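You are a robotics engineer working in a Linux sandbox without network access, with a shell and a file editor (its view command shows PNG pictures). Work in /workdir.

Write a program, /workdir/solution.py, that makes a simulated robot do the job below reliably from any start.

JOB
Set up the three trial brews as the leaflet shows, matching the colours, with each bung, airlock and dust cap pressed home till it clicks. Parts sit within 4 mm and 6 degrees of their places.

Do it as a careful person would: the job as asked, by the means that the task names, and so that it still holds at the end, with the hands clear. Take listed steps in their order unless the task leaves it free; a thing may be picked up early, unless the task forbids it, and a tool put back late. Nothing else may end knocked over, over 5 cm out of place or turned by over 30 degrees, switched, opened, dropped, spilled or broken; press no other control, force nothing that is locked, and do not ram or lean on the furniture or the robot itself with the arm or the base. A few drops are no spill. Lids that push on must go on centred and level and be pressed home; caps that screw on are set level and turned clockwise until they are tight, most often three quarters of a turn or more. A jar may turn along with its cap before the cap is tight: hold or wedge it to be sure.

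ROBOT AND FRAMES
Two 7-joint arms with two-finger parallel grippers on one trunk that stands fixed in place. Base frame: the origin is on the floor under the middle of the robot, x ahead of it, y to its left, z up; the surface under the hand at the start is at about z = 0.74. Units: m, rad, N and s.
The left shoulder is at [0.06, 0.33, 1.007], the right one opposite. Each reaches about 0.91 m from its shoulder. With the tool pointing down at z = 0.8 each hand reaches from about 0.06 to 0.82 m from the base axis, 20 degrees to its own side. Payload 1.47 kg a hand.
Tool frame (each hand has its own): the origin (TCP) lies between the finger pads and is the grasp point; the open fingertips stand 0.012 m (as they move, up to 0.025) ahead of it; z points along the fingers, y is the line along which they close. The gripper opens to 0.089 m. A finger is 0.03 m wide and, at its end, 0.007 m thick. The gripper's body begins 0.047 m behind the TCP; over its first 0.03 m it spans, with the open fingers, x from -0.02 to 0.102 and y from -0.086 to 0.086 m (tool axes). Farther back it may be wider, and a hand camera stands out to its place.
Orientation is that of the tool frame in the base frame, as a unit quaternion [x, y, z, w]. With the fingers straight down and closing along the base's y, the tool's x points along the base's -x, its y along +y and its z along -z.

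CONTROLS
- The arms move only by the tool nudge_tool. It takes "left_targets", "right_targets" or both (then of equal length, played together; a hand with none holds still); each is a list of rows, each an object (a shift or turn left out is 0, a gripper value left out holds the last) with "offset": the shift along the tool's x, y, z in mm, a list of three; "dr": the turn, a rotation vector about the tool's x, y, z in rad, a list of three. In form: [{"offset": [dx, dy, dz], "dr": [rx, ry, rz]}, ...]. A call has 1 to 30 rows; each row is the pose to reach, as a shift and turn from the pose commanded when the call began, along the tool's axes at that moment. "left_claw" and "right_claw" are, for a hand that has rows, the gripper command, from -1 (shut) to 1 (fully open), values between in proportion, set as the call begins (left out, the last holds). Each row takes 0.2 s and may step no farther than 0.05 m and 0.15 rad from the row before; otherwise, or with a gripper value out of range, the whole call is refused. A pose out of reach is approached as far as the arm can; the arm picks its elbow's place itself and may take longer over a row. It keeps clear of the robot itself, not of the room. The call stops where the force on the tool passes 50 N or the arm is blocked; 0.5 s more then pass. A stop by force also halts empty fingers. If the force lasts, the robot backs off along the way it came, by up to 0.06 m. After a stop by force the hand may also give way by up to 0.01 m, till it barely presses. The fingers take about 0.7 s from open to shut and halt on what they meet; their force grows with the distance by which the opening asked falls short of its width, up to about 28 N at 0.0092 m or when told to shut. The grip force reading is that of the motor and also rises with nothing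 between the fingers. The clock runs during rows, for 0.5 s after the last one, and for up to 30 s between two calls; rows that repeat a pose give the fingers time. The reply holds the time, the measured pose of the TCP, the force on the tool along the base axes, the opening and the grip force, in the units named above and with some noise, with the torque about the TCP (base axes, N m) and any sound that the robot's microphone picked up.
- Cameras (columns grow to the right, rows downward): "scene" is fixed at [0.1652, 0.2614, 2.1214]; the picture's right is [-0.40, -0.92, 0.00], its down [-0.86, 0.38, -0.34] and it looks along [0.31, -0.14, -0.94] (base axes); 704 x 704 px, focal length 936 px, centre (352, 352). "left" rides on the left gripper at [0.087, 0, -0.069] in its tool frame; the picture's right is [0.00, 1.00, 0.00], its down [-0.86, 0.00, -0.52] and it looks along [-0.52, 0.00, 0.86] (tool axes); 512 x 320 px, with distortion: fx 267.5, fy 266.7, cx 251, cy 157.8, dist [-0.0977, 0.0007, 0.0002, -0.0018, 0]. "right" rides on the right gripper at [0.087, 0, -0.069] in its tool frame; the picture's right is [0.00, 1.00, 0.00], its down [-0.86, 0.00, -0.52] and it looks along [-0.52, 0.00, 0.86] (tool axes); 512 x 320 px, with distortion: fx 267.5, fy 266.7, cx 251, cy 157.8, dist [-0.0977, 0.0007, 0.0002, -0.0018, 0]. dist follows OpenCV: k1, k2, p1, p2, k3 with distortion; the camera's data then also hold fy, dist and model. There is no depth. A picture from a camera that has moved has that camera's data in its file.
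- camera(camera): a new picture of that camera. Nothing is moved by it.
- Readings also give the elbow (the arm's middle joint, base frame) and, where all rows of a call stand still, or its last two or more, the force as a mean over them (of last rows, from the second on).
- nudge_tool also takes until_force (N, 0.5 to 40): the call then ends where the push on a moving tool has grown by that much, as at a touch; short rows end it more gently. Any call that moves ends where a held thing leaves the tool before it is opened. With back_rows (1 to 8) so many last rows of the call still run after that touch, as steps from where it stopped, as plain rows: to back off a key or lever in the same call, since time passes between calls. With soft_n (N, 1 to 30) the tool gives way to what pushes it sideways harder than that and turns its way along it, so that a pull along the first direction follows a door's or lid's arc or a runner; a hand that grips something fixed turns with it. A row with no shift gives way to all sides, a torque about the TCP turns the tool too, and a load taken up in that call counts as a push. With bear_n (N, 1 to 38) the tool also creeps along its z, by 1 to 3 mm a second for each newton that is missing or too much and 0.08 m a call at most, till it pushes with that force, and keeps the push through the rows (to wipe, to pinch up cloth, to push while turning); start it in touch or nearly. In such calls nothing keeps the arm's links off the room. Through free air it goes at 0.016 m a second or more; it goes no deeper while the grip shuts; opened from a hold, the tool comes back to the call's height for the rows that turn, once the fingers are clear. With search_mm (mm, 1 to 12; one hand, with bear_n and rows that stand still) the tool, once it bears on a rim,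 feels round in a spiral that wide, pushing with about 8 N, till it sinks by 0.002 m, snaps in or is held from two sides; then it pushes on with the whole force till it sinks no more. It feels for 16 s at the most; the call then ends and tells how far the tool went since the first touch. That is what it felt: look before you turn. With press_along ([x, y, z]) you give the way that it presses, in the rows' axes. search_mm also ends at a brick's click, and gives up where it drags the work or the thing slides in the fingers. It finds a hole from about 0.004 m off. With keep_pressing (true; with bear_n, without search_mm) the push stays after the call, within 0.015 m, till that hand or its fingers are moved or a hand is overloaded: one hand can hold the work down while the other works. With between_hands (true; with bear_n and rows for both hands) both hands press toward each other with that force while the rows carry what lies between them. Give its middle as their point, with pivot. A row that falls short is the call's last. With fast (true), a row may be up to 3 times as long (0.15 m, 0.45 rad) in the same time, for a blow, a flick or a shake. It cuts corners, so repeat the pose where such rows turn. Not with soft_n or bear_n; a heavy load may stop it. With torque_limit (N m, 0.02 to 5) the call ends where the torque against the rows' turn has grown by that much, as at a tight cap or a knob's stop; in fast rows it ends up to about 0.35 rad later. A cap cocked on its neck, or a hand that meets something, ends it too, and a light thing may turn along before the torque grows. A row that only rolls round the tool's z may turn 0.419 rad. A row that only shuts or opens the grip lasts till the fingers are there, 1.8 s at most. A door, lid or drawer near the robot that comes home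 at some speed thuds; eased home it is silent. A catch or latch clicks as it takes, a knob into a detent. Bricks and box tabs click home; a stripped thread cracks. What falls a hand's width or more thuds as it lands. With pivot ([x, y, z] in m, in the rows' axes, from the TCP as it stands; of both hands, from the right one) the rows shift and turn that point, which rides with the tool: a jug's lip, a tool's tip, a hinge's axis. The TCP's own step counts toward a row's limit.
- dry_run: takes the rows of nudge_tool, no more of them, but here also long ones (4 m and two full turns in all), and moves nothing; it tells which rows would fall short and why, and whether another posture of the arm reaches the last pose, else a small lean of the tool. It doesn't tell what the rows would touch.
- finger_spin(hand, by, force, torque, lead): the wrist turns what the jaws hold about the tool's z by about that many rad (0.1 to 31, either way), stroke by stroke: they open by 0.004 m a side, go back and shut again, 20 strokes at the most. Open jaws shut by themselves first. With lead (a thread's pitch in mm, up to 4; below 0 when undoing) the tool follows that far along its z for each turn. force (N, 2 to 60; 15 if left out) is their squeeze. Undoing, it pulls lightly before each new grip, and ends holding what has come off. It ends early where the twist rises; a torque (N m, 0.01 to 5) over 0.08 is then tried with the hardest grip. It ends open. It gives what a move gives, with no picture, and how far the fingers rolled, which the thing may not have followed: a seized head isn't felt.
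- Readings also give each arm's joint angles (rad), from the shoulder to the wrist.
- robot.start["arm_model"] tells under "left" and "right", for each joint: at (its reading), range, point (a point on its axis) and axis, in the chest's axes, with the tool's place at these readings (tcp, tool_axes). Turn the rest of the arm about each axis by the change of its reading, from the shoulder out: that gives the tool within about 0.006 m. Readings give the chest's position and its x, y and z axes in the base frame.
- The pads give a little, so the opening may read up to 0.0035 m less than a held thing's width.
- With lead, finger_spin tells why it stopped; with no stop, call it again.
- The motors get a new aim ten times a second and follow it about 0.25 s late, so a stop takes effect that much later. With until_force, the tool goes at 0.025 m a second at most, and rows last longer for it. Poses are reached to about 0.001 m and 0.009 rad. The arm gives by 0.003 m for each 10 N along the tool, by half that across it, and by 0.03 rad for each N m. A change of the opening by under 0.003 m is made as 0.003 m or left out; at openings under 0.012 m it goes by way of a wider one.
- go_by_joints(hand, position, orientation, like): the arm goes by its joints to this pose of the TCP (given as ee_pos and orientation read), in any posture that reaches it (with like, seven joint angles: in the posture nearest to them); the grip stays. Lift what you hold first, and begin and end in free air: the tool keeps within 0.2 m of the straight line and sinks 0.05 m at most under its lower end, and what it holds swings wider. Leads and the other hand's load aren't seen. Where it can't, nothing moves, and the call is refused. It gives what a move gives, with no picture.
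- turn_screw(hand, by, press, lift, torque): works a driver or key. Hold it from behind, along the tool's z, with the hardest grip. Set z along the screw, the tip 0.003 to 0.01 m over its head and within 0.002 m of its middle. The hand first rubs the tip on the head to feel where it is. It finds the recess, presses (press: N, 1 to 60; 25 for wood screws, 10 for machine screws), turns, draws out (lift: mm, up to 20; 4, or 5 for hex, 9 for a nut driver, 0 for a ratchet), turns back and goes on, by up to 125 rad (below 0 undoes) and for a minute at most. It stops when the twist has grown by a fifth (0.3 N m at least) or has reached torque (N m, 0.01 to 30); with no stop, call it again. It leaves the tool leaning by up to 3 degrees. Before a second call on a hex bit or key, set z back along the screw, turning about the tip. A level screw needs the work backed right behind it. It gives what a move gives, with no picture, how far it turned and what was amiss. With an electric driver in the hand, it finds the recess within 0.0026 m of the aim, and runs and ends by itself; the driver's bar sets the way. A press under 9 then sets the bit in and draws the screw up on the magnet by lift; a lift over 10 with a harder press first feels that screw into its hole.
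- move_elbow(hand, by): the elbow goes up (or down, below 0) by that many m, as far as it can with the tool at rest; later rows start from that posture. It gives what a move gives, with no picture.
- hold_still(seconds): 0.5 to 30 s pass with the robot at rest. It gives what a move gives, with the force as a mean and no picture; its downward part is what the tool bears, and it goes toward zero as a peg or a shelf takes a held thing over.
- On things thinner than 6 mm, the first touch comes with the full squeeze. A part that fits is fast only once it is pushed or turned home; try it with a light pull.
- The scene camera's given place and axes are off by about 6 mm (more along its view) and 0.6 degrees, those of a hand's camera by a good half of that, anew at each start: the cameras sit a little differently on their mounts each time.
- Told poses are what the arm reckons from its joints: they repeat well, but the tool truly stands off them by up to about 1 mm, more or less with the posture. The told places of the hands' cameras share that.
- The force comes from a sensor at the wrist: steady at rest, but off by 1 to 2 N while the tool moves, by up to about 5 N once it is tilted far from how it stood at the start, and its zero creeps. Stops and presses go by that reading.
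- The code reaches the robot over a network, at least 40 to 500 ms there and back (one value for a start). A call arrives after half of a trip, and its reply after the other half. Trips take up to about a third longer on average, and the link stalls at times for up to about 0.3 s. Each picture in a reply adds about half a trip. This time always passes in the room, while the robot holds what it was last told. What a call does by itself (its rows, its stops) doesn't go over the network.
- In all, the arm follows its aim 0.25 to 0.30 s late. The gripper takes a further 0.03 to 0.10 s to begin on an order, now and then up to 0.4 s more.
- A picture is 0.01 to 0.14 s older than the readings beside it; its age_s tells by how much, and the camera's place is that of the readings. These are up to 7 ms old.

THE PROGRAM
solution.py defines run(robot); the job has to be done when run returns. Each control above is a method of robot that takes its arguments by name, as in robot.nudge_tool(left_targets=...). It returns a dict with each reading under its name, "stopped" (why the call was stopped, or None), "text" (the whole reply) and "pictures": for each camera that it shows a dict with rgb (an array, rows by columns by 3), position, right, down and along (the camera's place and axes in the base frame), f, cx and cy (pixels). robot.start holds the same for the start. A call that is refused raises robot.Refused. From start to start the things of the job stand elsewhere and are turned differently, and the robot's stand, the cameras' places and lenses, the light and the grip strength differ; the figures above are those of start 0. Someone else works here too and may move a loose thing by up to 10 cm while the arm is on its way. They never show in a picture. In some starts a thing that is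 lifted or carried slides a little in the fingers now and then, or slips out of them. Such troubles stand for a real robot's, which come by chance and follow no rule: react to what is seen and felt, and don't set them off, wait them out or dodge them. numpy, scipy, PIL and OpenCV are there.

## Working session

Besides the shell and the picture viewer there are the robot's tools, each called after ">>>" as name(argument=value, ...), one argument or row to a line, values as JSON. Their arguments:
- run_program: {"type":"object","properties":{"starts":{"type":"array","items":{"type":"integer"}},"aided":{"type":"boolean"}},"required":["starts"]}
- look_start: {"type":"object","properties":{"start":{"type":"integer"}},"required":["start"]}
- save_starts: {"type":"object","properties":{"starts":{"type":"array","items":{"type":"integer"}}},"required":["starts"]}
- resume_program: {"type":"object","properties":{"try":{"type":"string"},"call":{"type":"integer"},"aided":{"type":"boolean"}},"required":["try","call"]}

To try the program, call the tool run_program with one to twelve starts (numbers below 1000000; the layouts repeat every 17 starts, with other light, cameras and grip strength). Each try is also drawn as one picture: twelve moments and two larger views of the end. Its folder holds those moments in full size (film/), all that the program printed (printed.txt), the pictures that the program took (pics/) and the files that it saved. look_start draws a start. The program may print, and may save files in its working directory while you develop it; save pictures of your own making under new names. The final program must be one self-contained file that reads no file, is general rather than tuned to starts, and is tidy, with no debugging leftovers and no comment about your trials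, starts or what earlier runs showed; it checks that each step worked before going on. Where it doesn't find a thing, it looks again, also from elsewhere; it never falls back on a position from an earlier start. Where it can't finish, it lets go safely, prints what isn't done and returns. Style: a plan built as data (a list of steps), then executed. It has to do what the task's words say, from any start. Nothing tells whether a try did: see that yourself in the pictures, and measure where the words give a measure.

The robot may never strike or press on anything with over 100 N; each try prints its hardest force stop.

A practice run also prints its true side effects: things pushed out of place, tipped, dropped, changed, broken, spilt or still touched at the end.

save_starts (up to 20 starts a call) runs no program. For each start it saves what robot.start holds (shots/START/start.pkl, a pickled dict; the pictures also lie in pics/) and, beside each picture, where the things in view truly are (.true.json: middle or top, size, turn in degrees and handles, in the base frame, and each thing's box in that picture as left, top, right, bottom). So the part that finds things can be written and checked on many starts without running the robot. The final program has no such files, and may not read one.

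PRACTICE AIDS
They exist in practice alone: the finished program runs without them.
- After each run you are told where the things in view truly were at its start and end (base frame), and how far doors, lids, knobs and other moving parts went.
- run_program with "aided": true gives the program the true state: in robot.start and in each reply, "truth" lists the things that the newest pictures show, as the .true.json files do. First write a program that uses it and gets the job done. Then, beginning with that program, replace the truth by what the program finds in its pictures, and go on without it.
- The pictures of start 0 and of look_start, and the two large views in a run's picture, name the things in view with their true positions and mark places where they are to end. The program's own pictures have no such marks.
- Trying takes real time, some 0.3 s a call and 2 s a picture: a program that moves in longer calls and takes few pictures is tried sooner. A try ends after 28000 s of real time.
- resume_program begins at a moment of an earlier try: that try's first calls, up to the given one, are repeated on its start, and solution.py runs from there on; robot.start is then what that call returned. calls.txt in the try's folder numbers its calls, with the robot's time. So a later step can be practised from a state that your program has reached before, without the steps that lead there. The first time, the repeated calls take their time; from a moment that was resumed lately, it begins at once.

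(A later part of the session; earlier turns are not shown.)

View /workdir/v/a.png

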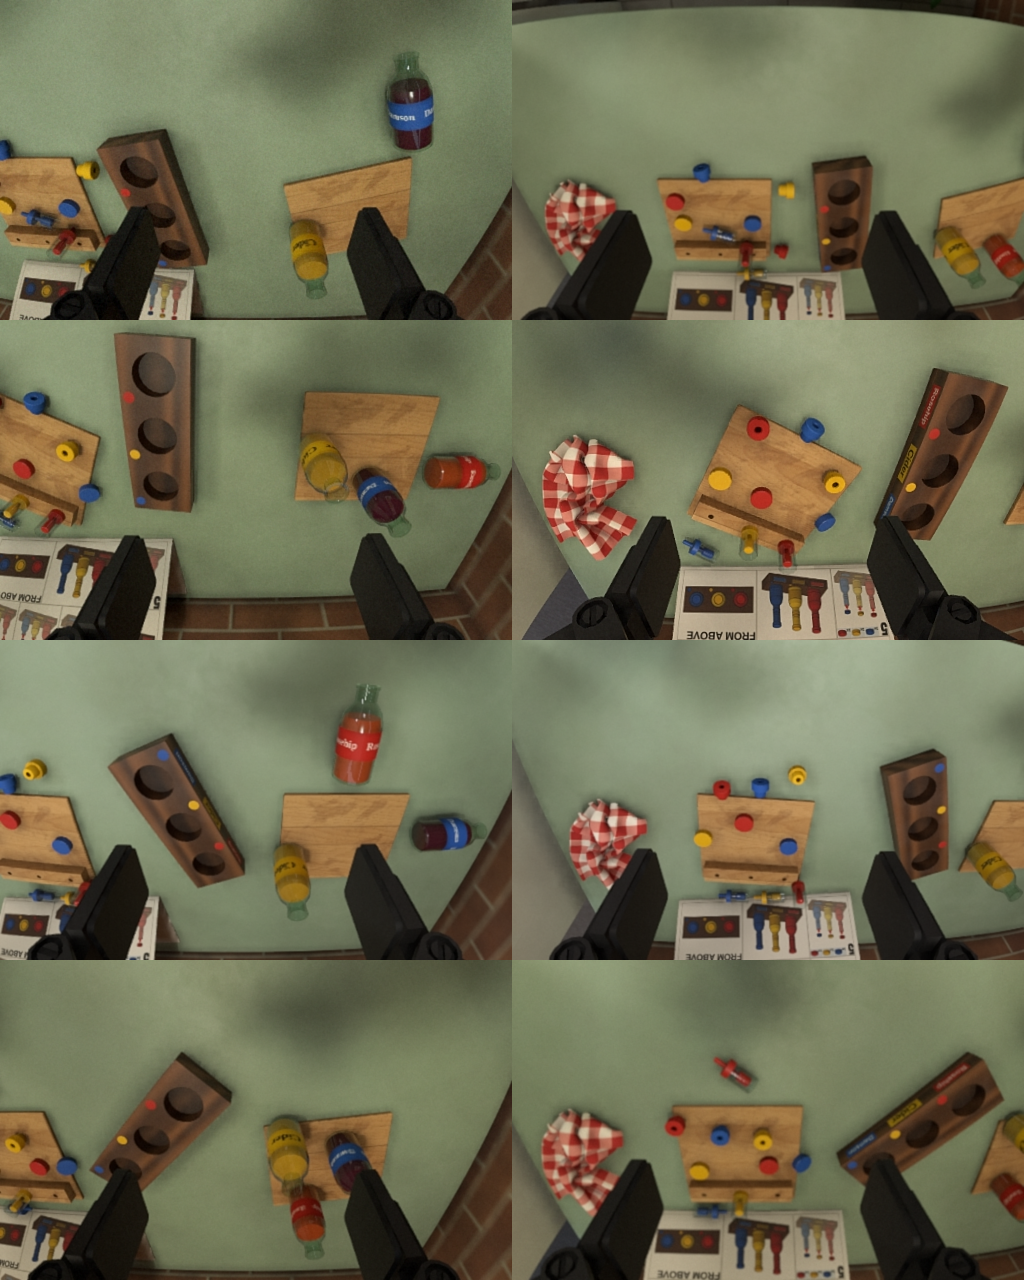

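```bash
cd /workdir; cat > solution.py <<'EOF'
import numpy as np, time, pickle
from scipy.spatial.transform import Rotation as Rot
def unit(v): v=np.array(v,float); return v/np.linalg.norm(v)
def toolR(az,tilt):
    z=np.array([np.sin(tilt)*np.cos(az),np.sin(tilt)*np.sin(az),-np.cos(tilt)])
    y=np.array([-np.sin(az),np.cos(az),0]); return np.c_[np.cross(y,z),y,z]
def run(robot):
    log=[]
    print(robot.start.keys())
    def look(hand,target,az,tilt,dist,off=0.0):
        R=toolR(np.radians(az),np.radians(tilt))
        al=R@unit([-0.52+off,0,0.86]); cam=np.array(target)-al*dist
        p=cam-R@np.array([0.087,0,-0.069])
        t=time.time()
        try:
            r=robot.go_by_joints(hand=hand,position=list(map(float,p)),orientation=list(map(float,Rot.from_matrix(R).as_quat())))
        except robot.Refused as e:
            print('refused',p,e); return
        t1=time.time()
        c=robot.camera(camera=hand)
        log.append(c)
        print(p.round(3),r[hand+'_ee_pos'],r['clock'],c['clock'],t1-t,time.time()-t1,r[hand+'_joint angles'])
        return r,c
    t=time.time()
    r=robot.nudge_tool(right_targets=[{'offset':[0,0,10]}],right_claw=1); print(time.time()-t,r['text'],r['pictures'].keys(),r.keys())
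    t=time.time()
    r=robot.dry_run(right_targets=[{'offset':[-300,0,100]},{'offset':[-600,0,100]}]); print(time.time()-t,r)
    r,c=look('right',[0.66,-0.24,0.76],0,0,0.28); print(r['text']);print(c['text']);print(c['truth'])
    look('right',[0.70,-0.24,0.76],0,0,0.2)
    look('right',[0.57,-0.2,0.76],0,0,0.18)
    look('right',[0.72,-0.21,0.78],20,20,0.19)
    look('right',[0.587,-0.123,0.755],20,0,0.16)
    look('right',[0.55,-0.276,0.755],0,0,0.16)
    look('right',[0.45,-0.276,0.755],0,0,0.36)
    look('left',[0.66,0,0.78],-20,0,0.28)
    look('left',[0.463,0.372,0.769],0,0,0.22)
    look('left',[0.722,0.252,0.85],0,10,0.22)
    pickle.dump(log,open('log.pkl','wb'))
EOF
```

```text
(no output)
```

>>> run_program(
  starts=[0],
  aided=true,
)

```text
start 0: the program crashed; ended at 5 s after 4 calls; force stops 0; side effects: none; picture: runs/003_start0/film.png
truly, at the start (base frame, m): bottle holder middle [0.663, -0.006, 0.76], turned 9.0 degrees; trial bottle middle [0.757, 0.4, 0.817], turned -141.0 degrees; trial bottle middle [0.722, 0.252, 0.817], turned 59.0 degrees; trial bottle middle [0.463, 0.372, 0.769], turned 110.0 degrees; bored bung middle [0.762, -0.127, 0.754], turned -54.0 degrees; airlock middle [0.729, -0.202, 0.788], turned 81.0 degrees; dust cap middle [0.616, -0.339, 0.756], turned 104.0 degrees; bored bung middle [0.587, -0.123, 0.755], turned 179.0 degrees; airlock middle [0.844, -0.195, 0.754], turned -177.0 degrees; dust cap middle [0.673, -0.332, 0.756], turned -90.0 degrees; bored bung middle [0.55, -0.276, 0.755], turned -81.0 degrees; airlock middle [0.695, -0.258, 0.765], turned -138.0 degrees; dust cap middle [0.673, -0.188, 0.756], turned -90.0 degrees; bottle board middle [0.689, 0.339, 0.745], turned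 -75.0 degrees
truly, at the end (base frame, m): bottle holder middle [0.663, -0.006, 0.76], turned 9.0 degrees; trial bottle middle [0.757, 0.4, 0.817], turned -141.0 degrees; trial bottle middle [0.722, 0.252, 0.817], turned 59.0 degrees; trial bottle middle [0.463, 0.372, 0.769], turned 110.0 degrees; bored bung middle [0.762, -0.127, 0.754], turned -54.0 degrees; airlock middle [0.729, -0.202, 0.788], turned 81.0 degrees; dust cap middle [0.616, -0.339, 0.756], turned 104.0 degrees; bored bung middle [0.587, -0.123, 0.755], turned 179.0 degrees; airlock middle [0.844, -0.195, 0.754], turned -177.0 degrees; dust cap middle [0.673, -0.332, 0.756], turned -90.0 degrees; bored bung middle [0.55, -0.276, 0.755], turned -81.0 degrees; airlock middle [0.695, -0.258, 0.765], turned -138.0 degrees; dust cap middle [0.673, -0.188, 0.756], turned -90.0 degrees; airlock board middle [0.678, -0.26, 0.756], turned -90.0 degrees; trial brew leaflet middle [0.953, -0.184, 0.873], turned -90.0 degrees; gingham napkin middle [0.676, -0.568, 0.761], its own corners [[0.641, -0.517, 0.74], [0.587, -0.588, 0.74], [0.787, -0.666, 0.74], [0.747, -0.499, 0.74]], 32% lying open
centre': [0.757, 0.4, 0.817], 'size': [0.058, 0.058, 0.135], 'yaw': -141.0, 'tilt': 0, 'foot_top_z': [0.75, 0.885]}, {'name': 'trial bottle', 'centre': [0.722, 0.252, 0.817], 'size': [0.058, 0.058, 0.135], 'yaw': 59.0, 'tilt': 0, 'foot_top_z': [0.75, 0.885]}, {'name': 'trial bottle', 'centre': [0.463, 0.372, 0.769], 'size': [0.058, 0.058, 0.135], 'yaw': 110.0, 'tilt': 90, 'foot_top_z': [0.73, 0.808]}, {'name': 'bored bung', 'centre': [0.762, -0.127, 0.754], 'size': [0.031, 0.029, 0.028], 'yaw': -54.0, 'tilt': 67, 'foot_top_z': [0.73, 0.777]}, {'name': 'airlock', 'centre': [0.729, -0.202, 0.788], 'size': [0.03, 0.03,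 0.072], 'yaw': 81.0, 'tilt': 1, 'foot_top_z': [0.752, 0.824]}, {'name': 'dust cap', 'centre': [0.616, -0.339, 0.756], 'size': [0.036, 0.036, 0.013], 'yaw': 104.0, 'tilt': 0, 'foot_top_z': [0.75, 0.763]}, {'name': 'bored bung', 'centre': [0.587, -0.123, 0.755], 'size': [0.031, 0.029, 0.028], 'yaw': 179.0, 'tilt': 90, 'foot_top_z': [0.735, 0.774]}, {'name': 'airlock', 'centre': [0.844, -0.195, 0.754], 'size': [0.03, 0.03, 0.072], 'yaw': -177.0, 'tilt': 90, 'foot_top_z': [0.736, 0.773]}, {'name': 'dust cap', 'centre': [0.673, -0.332, 0.756], 'size': [0.036, 0.036, 0.013], 'yaw': -90.0, 'tilt': 0, 'foot_top_z': [0.75, 0.763]}, {'name': 'bored bung', 'centre': [0.55, -0.276, 0.755], 'size': [0.031, 0.029, 0.028], 'yaw': -81.0, 'tilt': 90, 'foot_top_z': [0.735, 0.774]}, {'name': 'airlock', 'centre': [0.695, -0.258, 0.765], 'size': [0.03, 0.03, 0.072], 'yaw': -138.0, 'tilt': 90, 'foot_top_z': [0.75, 0.78]}, {'name': 'dust cap', 'centre': [0.673, -0.188, 0.756], 'size': [0.036, 0.036, 0.013], 'yaw': -90.0, 'tilt': 0, 'foot_top_z': [0.75, 0.763]}, {'name': 'bottle board', 'centre': [0.689, 0.339, 0.745], 'size': [0.22, 0.2, 0.01], 'yaw': -75.0, 'tilt': 0, 'foot_top_z': [0.74, 0.75]}], 'pictures': {}}
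Traceback (most recent call last):
  File "solution.py", line 28, in run
    r,c=look('right',[0.66,-0.24,0.76],0,0,0.28); print(r['text']);print(c['text']);print(c['truth'])
        ~~~~^^^^^^^^^^^^^^^^^^^^^^^^^^^^^^^^^^^^
  File "solution.py", line 22, in look
    print(p.round(3),r[hand+'_ee_pos'],r['clock'],c['clock'],t1-t,time.time()-t1,r[hand+'_joint angles'])
                                                  ~^^^^^^^^^
KeyError: 'clock'
```

```bash
cd /workdir; ls -R runs/003*
```

```text
runs/003_start0:
calls.txt
film
film.png
pics
printed.txt
solution.py

runs/003_start0/film:
00_0s.png
01_0s.png
02_0s.png
03_0s.png
04_0s.png
05_0s.png
06_5s.png
07_5s.png
08_5s.png
09_5s.png
10_5s.png
11_5s.png

runs/003_start0/pics:
000_left.json
000_left.png
000_right.json
000_right.png
000_scene.json
000_scene.png
004_right.json
004_right.png
```

```bash
cd /workdir; cut -c1-1200 runs/003_start0/printed.txt | head -40; cat runs/003_start0/calls.txt | cut -c1-250
sed -i "s/,r\['clock'\],c\['clock'\]/,r['clock'],list(c.keys())/; s/; print(r\['text'\]);print(c\['text'\]);print(c\['truth'\])/; print(r['text'],c['text'])/; /nudge_tool/d; /dry_run/d" solution.py
```

```text
dict_keys(['stopped', 'text', 'clock', 'left_ee_pos', 'left_orientation', 'left_force', 'left_ft_torque', 'left_finger_gap', 'left_grip_force', 'left_joint angles', 'left_elbow', 'right_ee_pos', 'right_orientation', 'right_force', 'right_ft_torque', 'right_finger_gap', 'right_grip_force', 'right_joint angles', 'right_elbow', 'chest position', 'chest axes', 'truth', 'pictures', 'arm_model'])
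0.5709133148193359 clock: 0.9
left_ee_pos: [0.4362, 0.1536, 1.0399]
left_orientation: [0.001, 1.0, 0.0, -0.001]
left_force: [0.0, 0.2, -0.1]
left_ft_torque: [-0.04, 0.0, 0.0]
left_finger_gap: 0.0888
left_grip_force: 0.1
left_joint angles: [0.7, -0.222, -0.236, 2.058, -0.052, 1.3, -2.658]
left_elbow: [0.0571, 0.349, 1.304]
right_ee_pos: [0.355, -0.166, 1.0839]
right_orientation: [0.0, 1.0, 0.0, 0.0]
right_force: [0.1, -0.2, 0.2]
right_ft_torque: [0.04, 0.02, 0.01]
right_finger_gap: 0.0888
right_grip_force: 0.0
right_joint angles: [1.103, -0.541, -0.438, 2.15, -0.222, 1.491, -2.403]
right_elbow: [0.0299, -0.438, 1.283]
right joints allow a turn about the tool's z of: [6.283, -1.745]
chest position: [-0.0001, -0.0002, 1.0069]
chest axes: [[1.0, 0.0, 0.0], [0.0, 1.0, 0.0], [0.0, 0.0, 1.0]] dict_keys([]) dict_keys(['stopped', 'text', 'clock', 'left_ee_pos', 'left_orientation', 'left_force', 'left_ft_torque', 'left_finger_gap', 'left_grip_force', 'left_joint angles', 'left_elbow', 'right_ee_pos', 'right_orientation', 'right_force', 'right_ft_torque', 'right_finger_gap', 'right_grip_force', 'right_joint angles', 'right_elbow', "right joints allow a turn about the tool's z of", 'chest position', 'chest axes', 'truth', 'pictures'])
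0.4310591220855713 {'stopped': None, 'text': 'right hand would fall short: row 2 (row 2: the arm is stretched; short by 0.229 m and 0.0 rad; no clear posture reaches the last pose from here)', 'right hand would fall short': 'row 2 (row 2: the arm is stretched; short by 0.229 m and 0.0 rad; no clear posture reaches the last pose from here)', 'truth': [{'name': 'bottle holder', 'centre': [0.663, -0.006, 0.76], 'size': [0.28, 0.1, 0.04], 'yaw': 9.0, 'tilt': 0, 'foot_top_z': [0.74, 0.78]}, {'name': 'trial bottle', 'centre': [0.757, 0.4, 0.817], 'size': [0.058, 0.058, 0.135], 'yaw': -141.0, 'tilt': 0, 'foot_top_z': [0.75, 0.885]}, {'name': 'trial bottle', 'centre': [0.722, 0.252, 0.817], 'size': [0.058, 0.058, 0.135], 'yaw': 59.0, 'tilt': 0, 'foot_top_z': [0.75, 0.885]}, {'name': 'trial bottle', 'centre': [0.463, 0.372, 0.769], 'size': [0.058, 0.058, 0.135], 'yaw': 110.0, 'tilt': 90, 'foot_top_z': [0.73, 0.808]}, {'name': 'bored bung', 'centre': [0.762, -0.127, 0.754], 'size': [0.031, 0.029, 0.028], 'yaw': -54.0, 'tilt': 67, 'foot_top_z': [0.73, 0.777]}, {'name': 'airlock', 'centre': [0.729, -0.202, 0.788], 'size': [0.03, 0.03, 0.072], 'yaw': 81.0, 'tilt': 1, 'foot_top_z': [0.752, 0.824
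Traceback (most recent call last):
  File "solution.py", line 28, in run
    r,c=look('right',[0.66,-0.24,0.76],0,0,0.28); print(r['text']);print(c['text']);print(c['truth'])
        ~~~~^^^^^^^^^^^^^^^^^^^^^^^^^^^^^^^^^^^^
  File "solution.py", line 22, in look
    print(p.round(3),r[hand+'_ee_pos'],r['clock'],c['clock'],t1-t,time.time()-t1,r[hand+'_joint angles'])
                                                  ~^^^^^^^^^
KeyError: 'clock'
1 0.9 s nudge_tool
2 1.3 s dry_run
3 4.3 s go_by_joints
4 4.6 s camera
```

>>> run_program(
  starts=[0],
  aided=true,
)

```text
start 0: the program ran to its end; ended at 25 s after 20 calls; force stops 0; side effects: none; picture: runs/004_start0/film.png
truly, at the start (base frame, m): bottle holder middle [0.663, -0.006, 0.76], turned 9.0 degrees; trial bottle middle [0.757, 0.4, 0.817], turned -141.0 degrees; trial bottle middle [0.722, 0.252, 0.817], turned 59.0 degrees; trial bottle middle [0.463, 0.372, 0.769], turned 110.0 degrees; bored bung middle [0.762, -0.127, 0.754], turned -54.0 degrees; airlock middle [0.729, -0.202, 0.788], turned 81.0 degrees; dust cap middle [0.616, -0.339, 0.756], turned 104.0 degrees; bored bung middle [0.587, -0.123, 0.755], turned 179.0 degrees; airlock middle [0.844, -0.195, 0.754], turned -177.0 degrees; dust cap middle [0.673, -0.332, 0.756], turned -90.0 degrees; bored bung middle [0.55, -0.276, 0.755], turned -81.0 degrees; airlock middle [0.695, -0.258, 0.765], turned -138.0 degrees; dust cap middle [0.673, -0.188, 0.756], turned -90.0 degrees; bottle board middle [0.689, 0.339, 0.745], turned -75.0 degrees
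truly, at the end (base frame, m): bottle holder middle [0.663, -0.006, 0.76], turned 9.0 degrees; trial bottle middle [0.757, 0.4, 0.817], turned -141.0 degrees; trial bottle middle [0.722, 0.252, 0.817], turned 59.0 degrees; trial bottle middle [0.463, 0.372, 0.769], turned 110.0 degrees; bored bung middle [0.762, -0.127, 0.754], turned -54.0 degrees; airlock middle [0.729, -0.202, 0.788], turned 81.0 degrees; dust cap middle [0.616, -0.339, 0.756], turned 104.0 degrees; bored bung middle [0.587, -0.123, 0.755], turned 179.0 degrees; airlock middle [0.844, -0.195, 0.754], turned -177.0 degrees; dust cap middle [0.673, -0.332, 0.756], turned -90.0 degrees; bored bung middle [0.55, -0.276, 0.755], turned -81.0 degrees; airlock middle [0.695, -0.258, 0.765], turned -138.0 degrees; dust cap middle [0.673, -0.188, 0.756], turned -90.0 degrees; bottle board middle [0.689, 0.339, 0.745], turned -75.0 degrees; airlock board middle [0.678, -0.26, 0.756], turned -90.0 degrees
0.775, 0.588, 1.164, 1.74, -0.576, 1.206, -2.594]
clock: 3.0
left_ee_pos: [0.4363, 0.1534, 1.04]
left_orientation: [0.001, 1.0, 0.0, -0.001]
left_force: [0.3, -0.2, 0.1]
left_ft_torque: [0.02, 0.06, 0.0]
left_finger_gap: 0.0888
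left_grip_force: 0.1
left_joint angles: [0.7, -0.222, -0.236, 2.058, -0.052, 1.3, -2.658]
left_elbow: [0.0571, 0.349, 1.304]
right_ee_pos: [0.6024, -0.2397, 0.931]
right_orientation: [0.001, 1.0, 0.001, 0.0]
right_force: [0.1, 0.1, -0.1]
right_ft_torque: [-0.01, 0.02, 0.0]
right_finger_gap: 0.0888
right_grip_force: 0.0
right_joint angles: [-0.775, 0.588, 1.164, 1.74, -0.576, 1.206, -2.594]
right_elbow: [0.2219, -0.421, 1.239]
chest position: [-0.0001, -0.0002, 1.0069]
chest axes: [[1.0, -0.0001, 0.0], [0.0001, 1.0, 0.0], [0.0, 0.0, 1.0]] taken
[ 0.684 -0.24   0.862] [0.6838, -0.2401, 0.8615] 4.8 ['stopped', 'text', 'taken', 'truth', 'pictures'] 1.0151515007019043 0.5207016468048096 [-0.51, 0.913, 1.0, 1.398, -0.778, 1.251, -2.594]
[ 0.564 -0.2    0.845] [0.5639, -0.2001, 0.8449] 6.8 ['stopped', 'text', 'taken', 'truth', 'pictures'] 1.2065021991729736 0.5100457668304443 [-0.756, 0.661, 1.15, 1.963, -0.723, 1.007, -2.403]
[ 0.68  -0.225  0.864] [0.6803, -0.2243, 0.8637] 8.5 ['stopped', 'text', 'taken', 'truth', 'pictures'] 0.9526536464691162 1.2096691131591797 [-0.763, 0.801, 1.091, 1.81, -0.96, 0.737, -2.756]
[ 0.591 -0.122  0.823] [0.5913, -0.1223, 0.8226] 10.2 ['stopped', 'text', 'taken', 'truth', 'pictures'] 0.9723455905914307 0.6427726745605469 [-0.454, 0.81, 1.03, 1.751, -0.794, 1.058, -2.625]
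[ 0.554 -0.276  0.823] [0.5544, -0.2766, 0.8231] 12.2 ['stopped', 'text', 'taken', 'truth', 'pictures'] 1.1425232887268066 0.5390849113464355 [-0.904, 0.583, 1.091, 2.08, -0.679, 0.888, -2.566]
[ 0.351 -0.276  0.994] [0.351, -0.2762, 0.994] 14.9 ['stopped', 'text', 'taken', 'truth', 'pictures'] 1.6900789737701416 0.5097687244415283 [-1.634, 1.196, 2.292, 2.443, -0.782, 1.684, -2.145]
[0.606 0.02  0.951] [0.6058, 0.0201, 0.95] 17.6 ['stopped', 'text', 'taken', 'truth', 'pictures'] 1.736576795578003 0.6651608943939209 [-0.035, 0.726, 0.855, 1.288, -0.536, 1.358, -2.69]
[0.436 0.372 0.888] [0.436, 0.3717, 0.8881] 21.0 ['stopped', 'text', 'taken', 'truth', 'pictures'] 2.3090877532958984 0.5377860069274902 [0.944, -0.374, -1.026, 2.475, -0.408, 0.908, -2.934]
[0.675 0.252 0.963] [0.6753, 0.2524, 0.9636] 24.6 ['stopped', 'text', 'taken', 'truth', 'pictures'] 2.298046588897705 0.5959320068359375 [-0.621, 0.585, 0.984, 1.574, -0.586, 1.1, -2.667]
```

```bash
cd /workdir; ls runs/004_start0 runs/004_start0/pics; cat > mont.py <<'EOF'
import cv2,numpy as np,sys
def mont(ims,cols,out,scale=1):
    ims=[cv2.imread(i) if isinstance(i,str) else i for i in ims]
    h=max(i.shape[0] for i in ims);w=max(i.shape[1] for i in ims)
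    ims=[cv2.copyMakeBorder(i,0,h-i.shape[0],0,w-i.shape[1],0) for i in ims]
    while len(ims)%cols: ims.append(np.zeros_like(ims[0]))
    m=np.vstack([np.hstack(ims[i:i+cols]) for i in range(0,len(ims),cols)])
    if scale!=1: m=cv2.resize(m,None,fx=scale,fy=scale,interpolation=cv2.INTER_CUBIC if scale>1 else cv2.INTER_AREA)
    cv2.imwrite(out,m)
if __name__=='__main__':
    mont(sys.argv[3:],int(sys.argv[1]),'v/a.png',float(sys.argv[2]))
EOF
python3 mont.py 3 1 $(ls runs/004_start0/pics/0[0-2]*.png | grep -v 000_ | grep -v 014)
```

```text
runs/004_start0:
calls.txt
film
film.png
log.pkl
pics
printed.txt
solution.py

runs/004_start0/pics:
000_left.json
000_left.png
000_right.json
000_right.png
000_scene.json
000_scene.png
002_right.json
002_right.png
004_right.json
004_right.png
007_right.json
007_right.png
009_right.json
009_right.png
012_right.json
012_right.png
014_right.json
014_right.png
016_right.json
016_right.png
019_left.json
019_left.png
021_left.json
021_left.png
024_left.json
024_left.png
```

View /workdir/v/a.png

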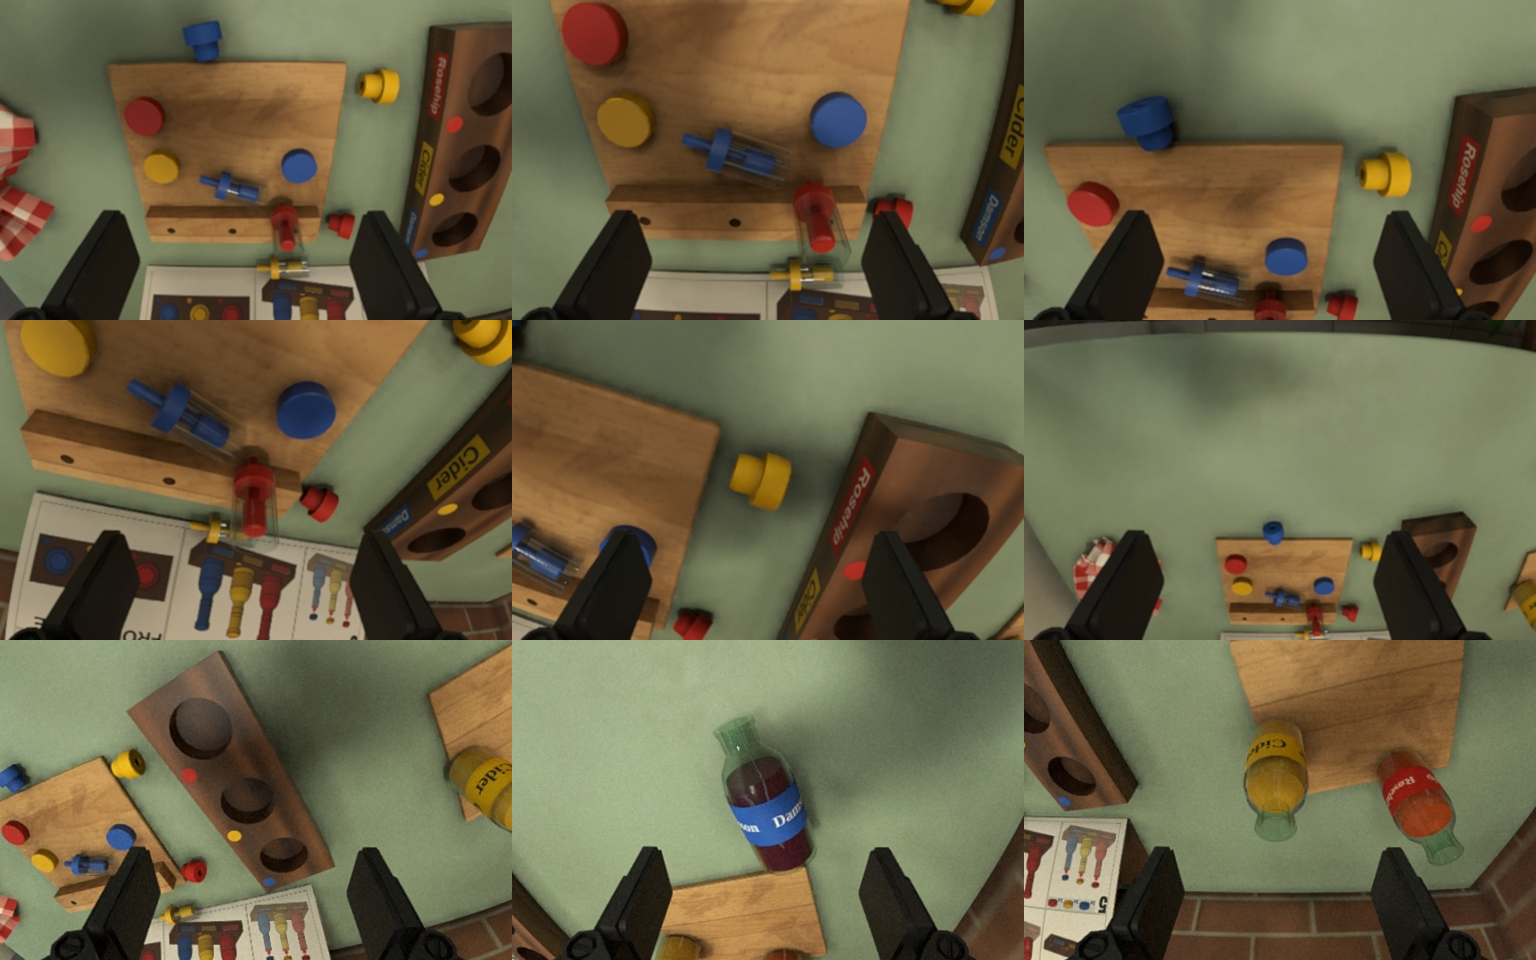

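```bash
cd /workdir; python3 -c "
import cv2
from mont import mont
P='runs/004_start0/pics/'
def c(f,x,y,r): return cv2.resize(cv2.imread(P+f+'.png')[max(y-r,0):y+r,x-r:x+r],(500,500),interpolation=cv2.INTER_CUBIC)
mont([c('004_right',222,155,60),c('009_right',180,95,60),c('009_right',255,185,60),c('012_right',250,160,45),c('021_left',255,155,95),c('024_left',255,140,70)],3,'v/a.png')
"
```

```text
(no output)
```

View /workdir/v/a.png

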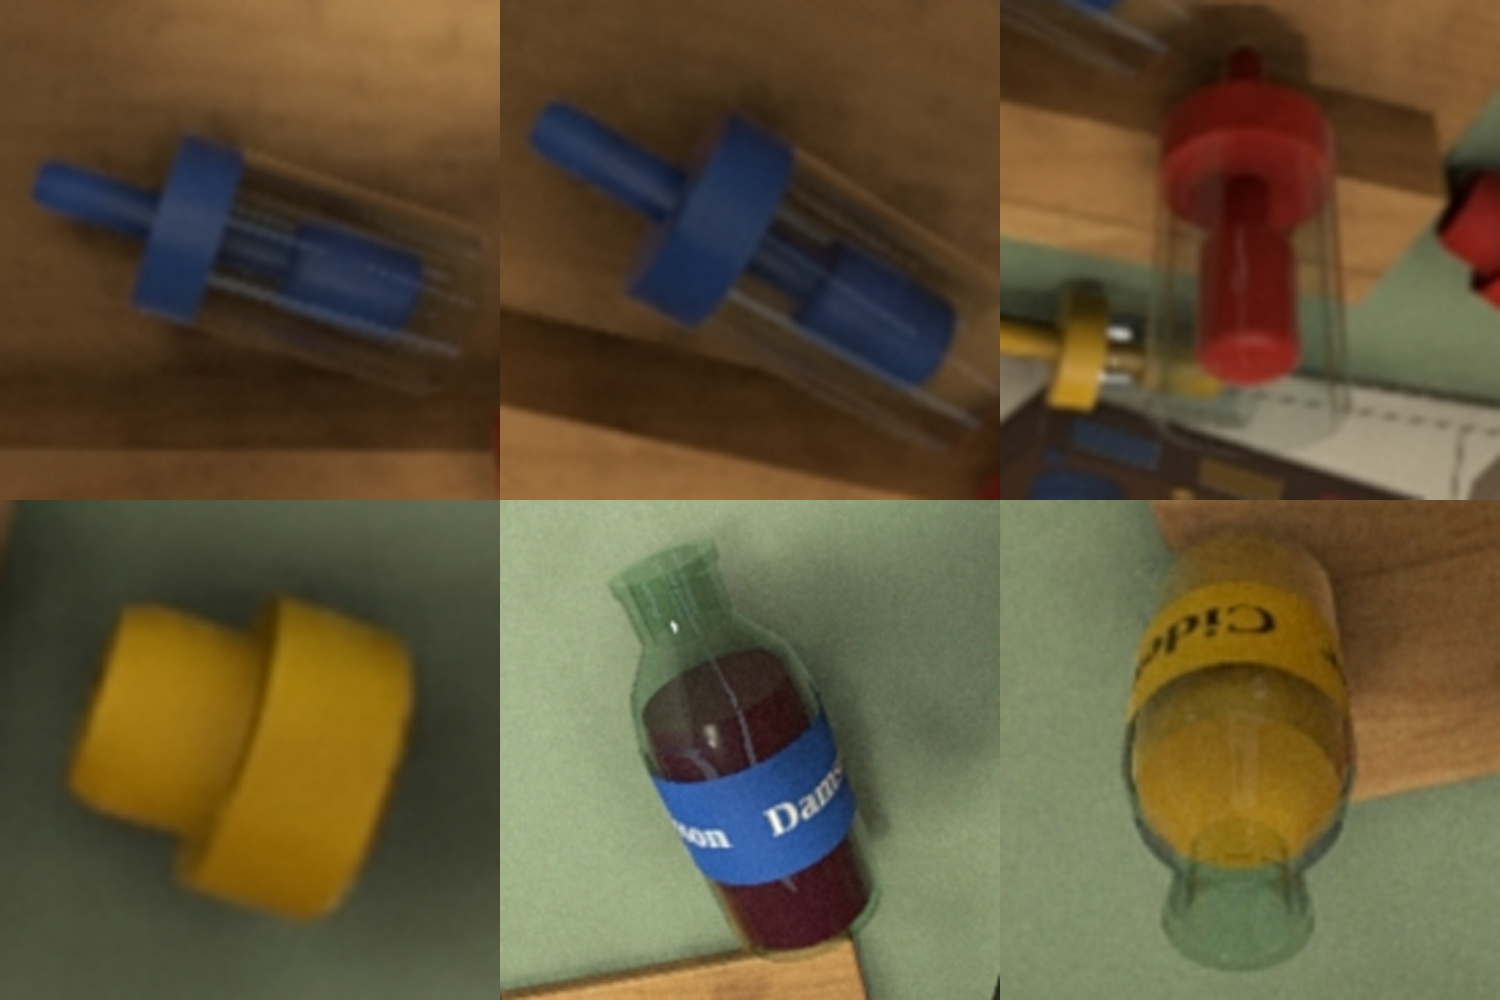

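```bash
cd /workdir; mkdir -p src
python3 -c "
import cv2,numpy as np,pickle
from mont import mont
out=[]
for s in range(17):
    p=pickle.load(open(f'shots/{s}/start.pkl','rb'))['pictures']['scene']
    X,Y=np.meshgrid(np.arange(1.3,0,-0.005),np.arange(1.0,-1.0,-0.005),indexing='ij')
    d=np.stack([X,Y,X*0+0.74],-1)-p['position']
    z=np.maximum(d@p['along'],1e-3)
    im=cv2.remap(p['rgb'][...,::-1].copy(),(p['cx']+p['f']*(d@p['right'])/z).astype('f4'),(p['cy']+p['f']*(d@p['down'])/z).astype('f4'),1)
    for x in (1.0,0.9,.2): cv2.line(im,(0,int((1.3-x)/.005)),(400,int((1.3-x)/.005)),(255,255,0),1)
    for y in (0.7,0.6,-.7): cv2.line(im,(int((1-y)/.005),0),(int((1-y)/.005),300),(255,255,0),1)
    cv2.putText(im,str(s),(5,20),0,.7,(255,255,255),2)
    out.append(im)
mont(out[:16],4,'v/a.png')
"
```

```text
(no output)
```

View /workdir/v/a.png

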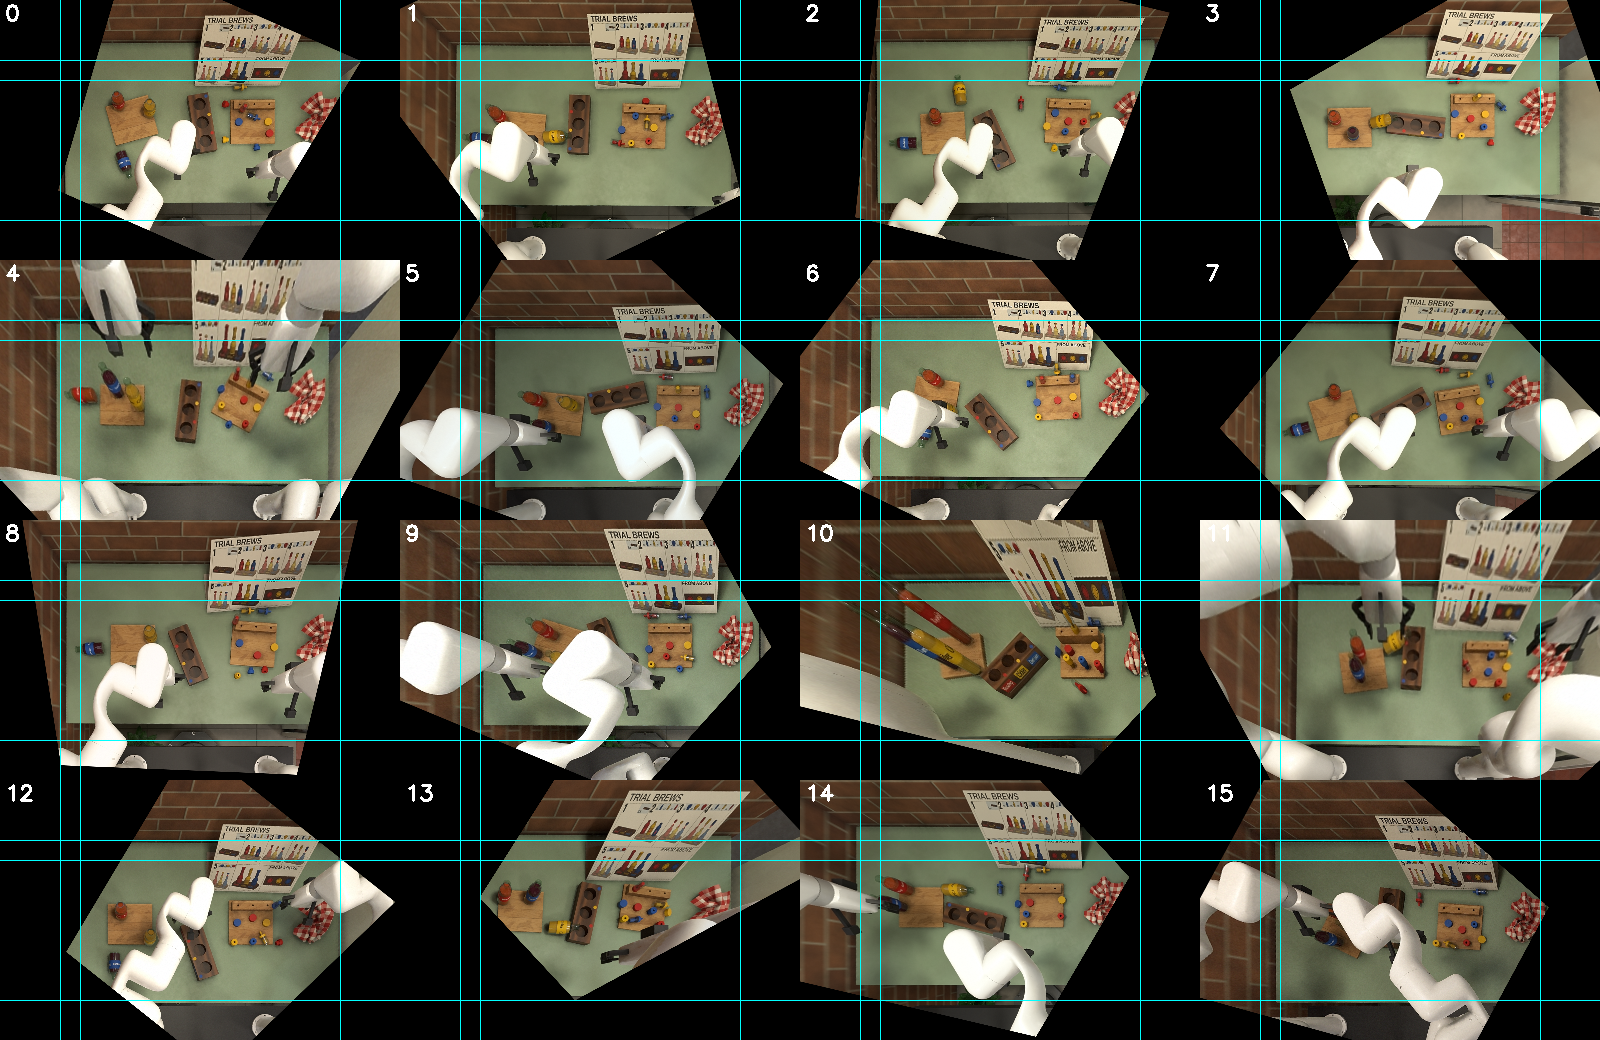

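```bash
cd /workdir; cat > src/a_geom.py <<'EOF'
import itertools
from dataclasses import dataclass, field

import cv2
import numpy as np
from scipy import ndimage
from scipy.optimize import least_squares
from scipy.spatial import cKDTree
from scipy.spatial.transform import Rotation

# ----------------------------------------------------------------------------------------------
# Geometry
# ----------------------------------------------------------------------------------------------
UP = np.array([0.0, 0.0, 1.0])


def norm(v):
    return np.linalg.norm(v, axis=-1)


def unit(v):
    v = np.asarray(v, float)
    return v / np.maximum(norm(v), 1e-12)[..., None]


def turn(vector):
    """The matrix of a rotation vector."""
    return Rotation.from_rotvec(vector).as_matrix()


def turn_of(matrix):
    """The rotation vector of a matrix."""
    return Rotation.from_matrix(matrix).as_rotvec()


def angle_between(a, b):
    return np.arccos(np.clip(np.sum(unit(a) * unit(b), -1), -1, 1))


def heading(azimuth):
    azimuth = np.asarray(azimuth, float)
    return np.stack([np.cos(azimuth), np.sin(azimuth), np.zeros_like(azimuth)], -1)


def pose(rotation=np.eye(3), position=(0, 0, 0)):
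    rotation, position = np.asarray(rotation, float), np.asarray(position, float)
    out = np.zeros(np.broadcast_shapes(rotation.shape[:-2], position.shape[:-1]) + (4, 4))
    out[..., :3, :3], out[..., :3, 3], out[..., 3, 3] = rotation, position, 1
    return out


def shifted(frame, by):
    return pose(frame[..., :3, :3], frame[..., :3, 3] + by)


def apply(frame, points):
    """Points given in a frame (or in each of many frames), in the frame's parent."""
    if np.ndim(points) == 1:
        return frame[..., :3, :3] @ points + frame[..., :3, 3]
    return points @ np.swapaxes(frame[..., :3, :3], -1, -2) + frame[..., None, :3, 3]


def blend(start, end, share):
    """The pose part of the way along the straight line from one pose to another."""
    swing = turn_of(start[:3, :3].T @ end[:3, :3])
    return pose(start[:3, :3] @ turn(swing * share), start[:3, 3] + share * (end[:3, 3] - start[:3, 3]))


def frame_along(axis):
    """A rotation whose z is the axis; its x is level."""
    axis = unit(axis)
    side = np.cross(UP, axis) if abs(axis[2]) < 0.9999 else np.cross([0.0, 1.0, 0.0], axis)
    side = unit(side)
    return np.stack([side, np.cross(axis, side), axis], -1)


def leaning(azimuth, lean, side=1):
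    """Tool axes that point down but lean towards an azimuth, with the jaws closing level.

    The camera is on the upper side for side 1 and on the lower side for side -1."""
    azimuth, lean, side = np.broadcast_arrays(azimuth, lean, side)
    z = heading(azimuth) * np.sin(lean)[..., None] - UP * np.cos(lean)[..., None]
    y = -heading(azimuth + np.pi / 2) * side[..., None]
    return np.stack([np.cross(y, z), y, z], -1)


EOF
cat > src/c_kin.py <<'EOF'
# ----------------------------------------------------------------------------------------------
# Arm kinematics
# ----------------------------------------------------------------------------------------------
class Kinematics:
    """Forward and inverse kinematics of one arm, for many postures at once."""

    MARGIN = 0.2                                                    # kept from the joint limits
    PULL = np.array([0.0, 0.0, 1.0, 0.0, 0.12, 0.0, 0.03])          # how much each joint prefers 0

    def __init__(self, model, chest):
        self.at = np.array(model["at"])
        self.low, self.high = np.array(model["range"]).T + [[self.MARGIN], [-self.MARGIN]]
        self.points = apply(chest, np.array(model["point"]))
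        self.axes = unit(np.array(model["axis"]) @ chest[:3, :3].T)
        axes = Rotation.from_matrix(np.array(model["tool_axes"]).T).as_matrix()
        self.tool = chest @ pose(axes, model["tcp"])
        self.shoulder = self.points[0]
        self.cross = np.array([np.cross(np.eye(3), axis) for axis in self.axes])
        low, high = self.low.copy(), self.high.copy()
        low[[0, 2, 6]], high[[0, 2, 6]] = (-2.0, -0.7, 0), (2.0, 0.7, 0)
        postures = np.random.default_rng(0).uniform(low, high, (40000, 7))
        tools, points, _ = self.forward(postures)
        useful = (points[:, 3, 2] > self.shoulder[2]) & (tools[:, 0, 3] > 0.1) & (tools[:, 2, 2] < 0.4)
        self.seeds, self.seed_tools = postures[useful], tools[useful]
        self.seed_tree = cKDTree(self._key(self.seed_tools))

    @staticmethod
    def _key(tools):
        return np.hstack([tools[:, :3, 3] - 0.2 * tools[:, :3, 2], 0.2 * tools[:, :3, 2]])

    def forward(self, postures):
        """Tool poses, and a point on each joint's axis with that axis."""
        change = np.atleast_2d(postures) - self.at
        count = len(change)
        rotation, shift = np.tile(np.eye(3), (count, 1, 1)), np.zeros((count, 3))
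        points, axes = np.empty((count, 7, 3)), np.empty((count, 7, 3))
        sines, versines = np.sin(change)[..., None, None], 1 - np.cos(change)[..., None, None]
        for j, cross in enumerate(self.cross):
            points[:, j], axes[:, j] = rotation @ self.points[j] + shift, rotation @ self.axes[j]
            rotation = rotation @ (np.eye(3) + sines[:, j] * cross + versines[:, j] * (cross @ cross))
            shift = points[:, j] - rotation @ self.points[j]
        return pose(rotation, shift) @ self.tool, points, axes

    def follow(self, goals, postures, rounds=14, pull=0.0):
        """Postures near the given ones that reach the goals, and whether they do."""
        postures = np.array(postures, float)
        for left in range(rounds, -1, -1):
            tools, points, axes = self.forward(postures)
            swing = Rotation.from_matrix(goals[:, :3, :3] @ np.swapaxes(tools[:, :3, :3], 1, 2)).as_rotvec()
            miss = np.hstack([goals[:, :3, 3] - tools[:, :3, 3], 0.25 * swing])
            if not left:
                return postures, norm(miss) < 0.001
            levers = np.cross(axes, tools[:, None, :3, 3] - points)
            jacobian = np.concatenate([levers, 0.25 * axes], 2)
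            pressed = np.maximum(postures - self.high + 0.2, 0) + np.minimum(postures - self.low - 0.2, 0)
            wish = -(pull * self.PULL * postures + pressed) * (left > 4)
            miss = miss - np.einsum("nji,nj->ni", jacobian, wish)
            gram = np.swapaxes(jacobian, 1, 2) @ jacobian + 2e-4 * np.eye(6)
            step = wish + (jacobian @ np.linalg.solve(gram, miss[..., None]))[..., 0]
            step *= np.minimum(1, 0.6 / np.maximum(np.abs(step).max(1, keepdims=True), 1e-9))
            postures = np.clip(postures + step, self.low, self.high)

    def strain(self, postures):
        """How awkward postures are: twisted, near a limit, stretched or with a straight wrist."""
        _, points, axes = self.forward(postures)
        room = np.minimum(postures - self.low, self.high - postures)
        stretch = norm(points[:, 4] - self.shoulder)
        straight = np.abs(np.sum(axes[:, 4] * axes[:, 6], 1))
        return (0.5 * (self.PULL * postures ** 2).sum(1) + 2 * np.maximum(0.4 - room, 0).sum(1)
                + 30 * np.maximum(stretch - 0.605, 0) + 15 * np.maximum(straight - 0.95, 0)
                + 10 * np.maximum(self.shoulder[2] + 0.03 - points[:, 3, 2], 0))

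    def solve(self, goals, tries=3):
        """For each goal: the least awkward posture and its strain, infinite if there is none."""
        _, nearest = self.seed_tree.query(self._key(goals), tries)
        nearest, many = nearest.ravel(), np.repeat(goals, tries, 0)
        seeds, tools = self.seeds[nearest], self.seed_tools[nearest]
        sense = np.sign(self.axes[6] @ self.tool[:3, 2])
        seeds[:, 6] = sense * np.arctan2(np.sum(many[:, :3, 0] * tools[:, :3, 1], 1),
                                         np.sum(many[:, :3, 0] * tools[:, :3, 0], 1))
        postures, reached = self.follow(many, seeds, pull=0.7)
        strain = np.where(reached, self.strain(postures), np.inf).reshape(-1, tries)
        rows, best = np.arange(len(goals)), strain.argmin(1)
        return postures.reshape(-1, tries, 7)[rows, best], strain[rows, best]


EOF
cat > probe.py <<'EOF'
import pickle
def run(robot):
    st=robot.start
    chest=pose(np.array(st['chest axes']).T,st['chest position'])
    K={h:Kinematics(st['arm_model'][h],chest) for h in ('left','right')}
    log=[dict(hand=h,pic=st['pictures'][h],read={k:v for k,v in st.items() if k!='pictures'}) for h in K]
    out=open('out.txt','w')
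    def go(h,T):
        q,s=K[h].solve(T[None],6)
        try:
            r=robot.go_by_joints(hand=h,position=T[:3,3].tolist(),orientation=Rotation.from_matrix(T[:3,:3]).as_quat().tolist(),like=q[0].tolist())
        except robot.Refused as e:
            print('refused',e,q,s,file=out); return
        print(h,T[:3,3].round(3),s.round(2),q[0].round(2),(np.array(r[h+'_joint angles'])-q[0]).round(2),r['clock'],(K[h].forward(r[h+'_joint angles'])[0][0,:3,3]-r[h+'_ee_pos']).round(4),file=out)
        return r
    def look(h,cam,az,lean,side=1):
        R=leaning(np.radians(az),np.radians(lean),side)
        r=go(h,pose(R,np.array(cam)-R@[0.087,0,-0.069]))
        if r:
            c=robot.camera(camera=h); log.append(dict(hand=h,pic=c['pictures'][h],read=r,truth=c.get('truth')))
    go('left',pose(leaning(0.,0.,-1),[0.35,0.33,1.1]))
    look('right',(0.42,-0.30,1.12),0,0,-1)
    look('right',(0.55,-0.45,1.14),-15,31)
    look('right',(0.74,-0.33,1.14),0,31)
    look('right',(0.70,-0.08,1.14),45,15)
    look('right',(0.50,-0.10,1.14),25,42)
    go('right',pose(leaning(0.,0.),[0.35,-0.35,1.1]))
    look('left',(0.42,0.08,1.14),-35,0,-1)
    look('left',(0.50,0.08,1.14),-25,42)
    look('left',(0.72,0.08,1.14),-45,25)
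    look('left',(0.74,0.33,1.14),0,31)
    look('left',(0.50,0.36,1.14),10,31)
    if SIDE:
        go('right',pose(leaning(0.,0.),[0.50,-0.12,1.0]))
        look('left',(0.50,0.2,1.12),-90,59,-1)
        go('right',pose(leaning(np.pi/2,0.),[0.50,-0.12,1.0]))
        look('left',(0.50,0.2,1.12),-90,59,-1)
        go('right',pose(leaning(-np.pi/2,0.),[0.50,-0.12,1.0]))
        robot.nudge_tool(right_targets=[{}],right_claw=-0.3)
        look('left',(0.50,0.2,1.12),-90,59,-1)
    pickle.dump(log,open('log.pkl','wb'))
SIDE=True
EOF
cat src/a_geom.py src/c_kin.py probe.py > solution.py
cat > t.py <<'EOF'
import pickle,time
exec(open('solution.py').read())
st=pickle.load(open('shots/0/start.pkl','rb'))
chest=pose(np.array(st['chest axes']).T,st['chest position'])
for h in ('left','right'):
    t=time.time();K=Kinematics(st['arm_model'][h],chest);print(time.time()-t,len(K.seeds))
    print(K.forward(st[h+'_joint angles'])[0][0].round(3),st[h+'_ee_pos'])
    rng=np.random.default_rng(1);n=1000
    G=pose(leaning(rng.uniform(-1.5,1.5,n),rng.uniform(0,1.5,n),rng.choice([-1,1],n)),rng.uniform([.45,-.1,.8],[.75,.1,.95],(n,3)))
    for tr in (2,3,12):
        t=time.time();q,s=K.solve(G,tr);print(time.time()-t,np.isfinite(s).mean(),np.percentile(s[np.isfinite(s)],[10,50,90]))
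EOF
python3 t.py
```

```text
0.1501004695892334 13897
[[-1.00e+00  0.00e+00 -1.00e-03  4.36e-01]
 [ 0.00e+00  1.00e+00 -1.00e-03  1.54e-01]
 [ 1.00e-03 -1.00e-03 -1.00e+00  1.04e+00]
 [ 0.00e+00  0.00e+00  0.00e+00  1.00e+00]] [0.4362, 0.1536, 1.04]
0.1307685375213623 0.851 [0.02700269 0.16146883 0.8495297 ]
0.19408941268920898 0.867 [0.02626344 0.15505753 0.80504461]
0.7619154453277588 0.877 [0.02625947 0.13551034 0.73189628]
0.09865140914916992 13897
[[-1.000e+00  1.000e-03  1.000e-03  3.550e-01]
 [ 1.000e-03  1.000e+00  1.000e-03 -1.660e-01]
 [-1.000e-03  1.000e-03 -1.000e+00  1.094e+00]
 [ 0.000e+00  0.000e+00  0.000e+00  1.000e+00]] [0.3547, -0.166, 1.0941]
0.12818074226379395 0.843 [0.02442023 0.16087021 0.91811857]
0.18850111961364746 0.861 [0.02408422 0.14557256 0.85171823]
0.734555721282959 0.872 [0.02331018 0.1339738  0.80115102]
```

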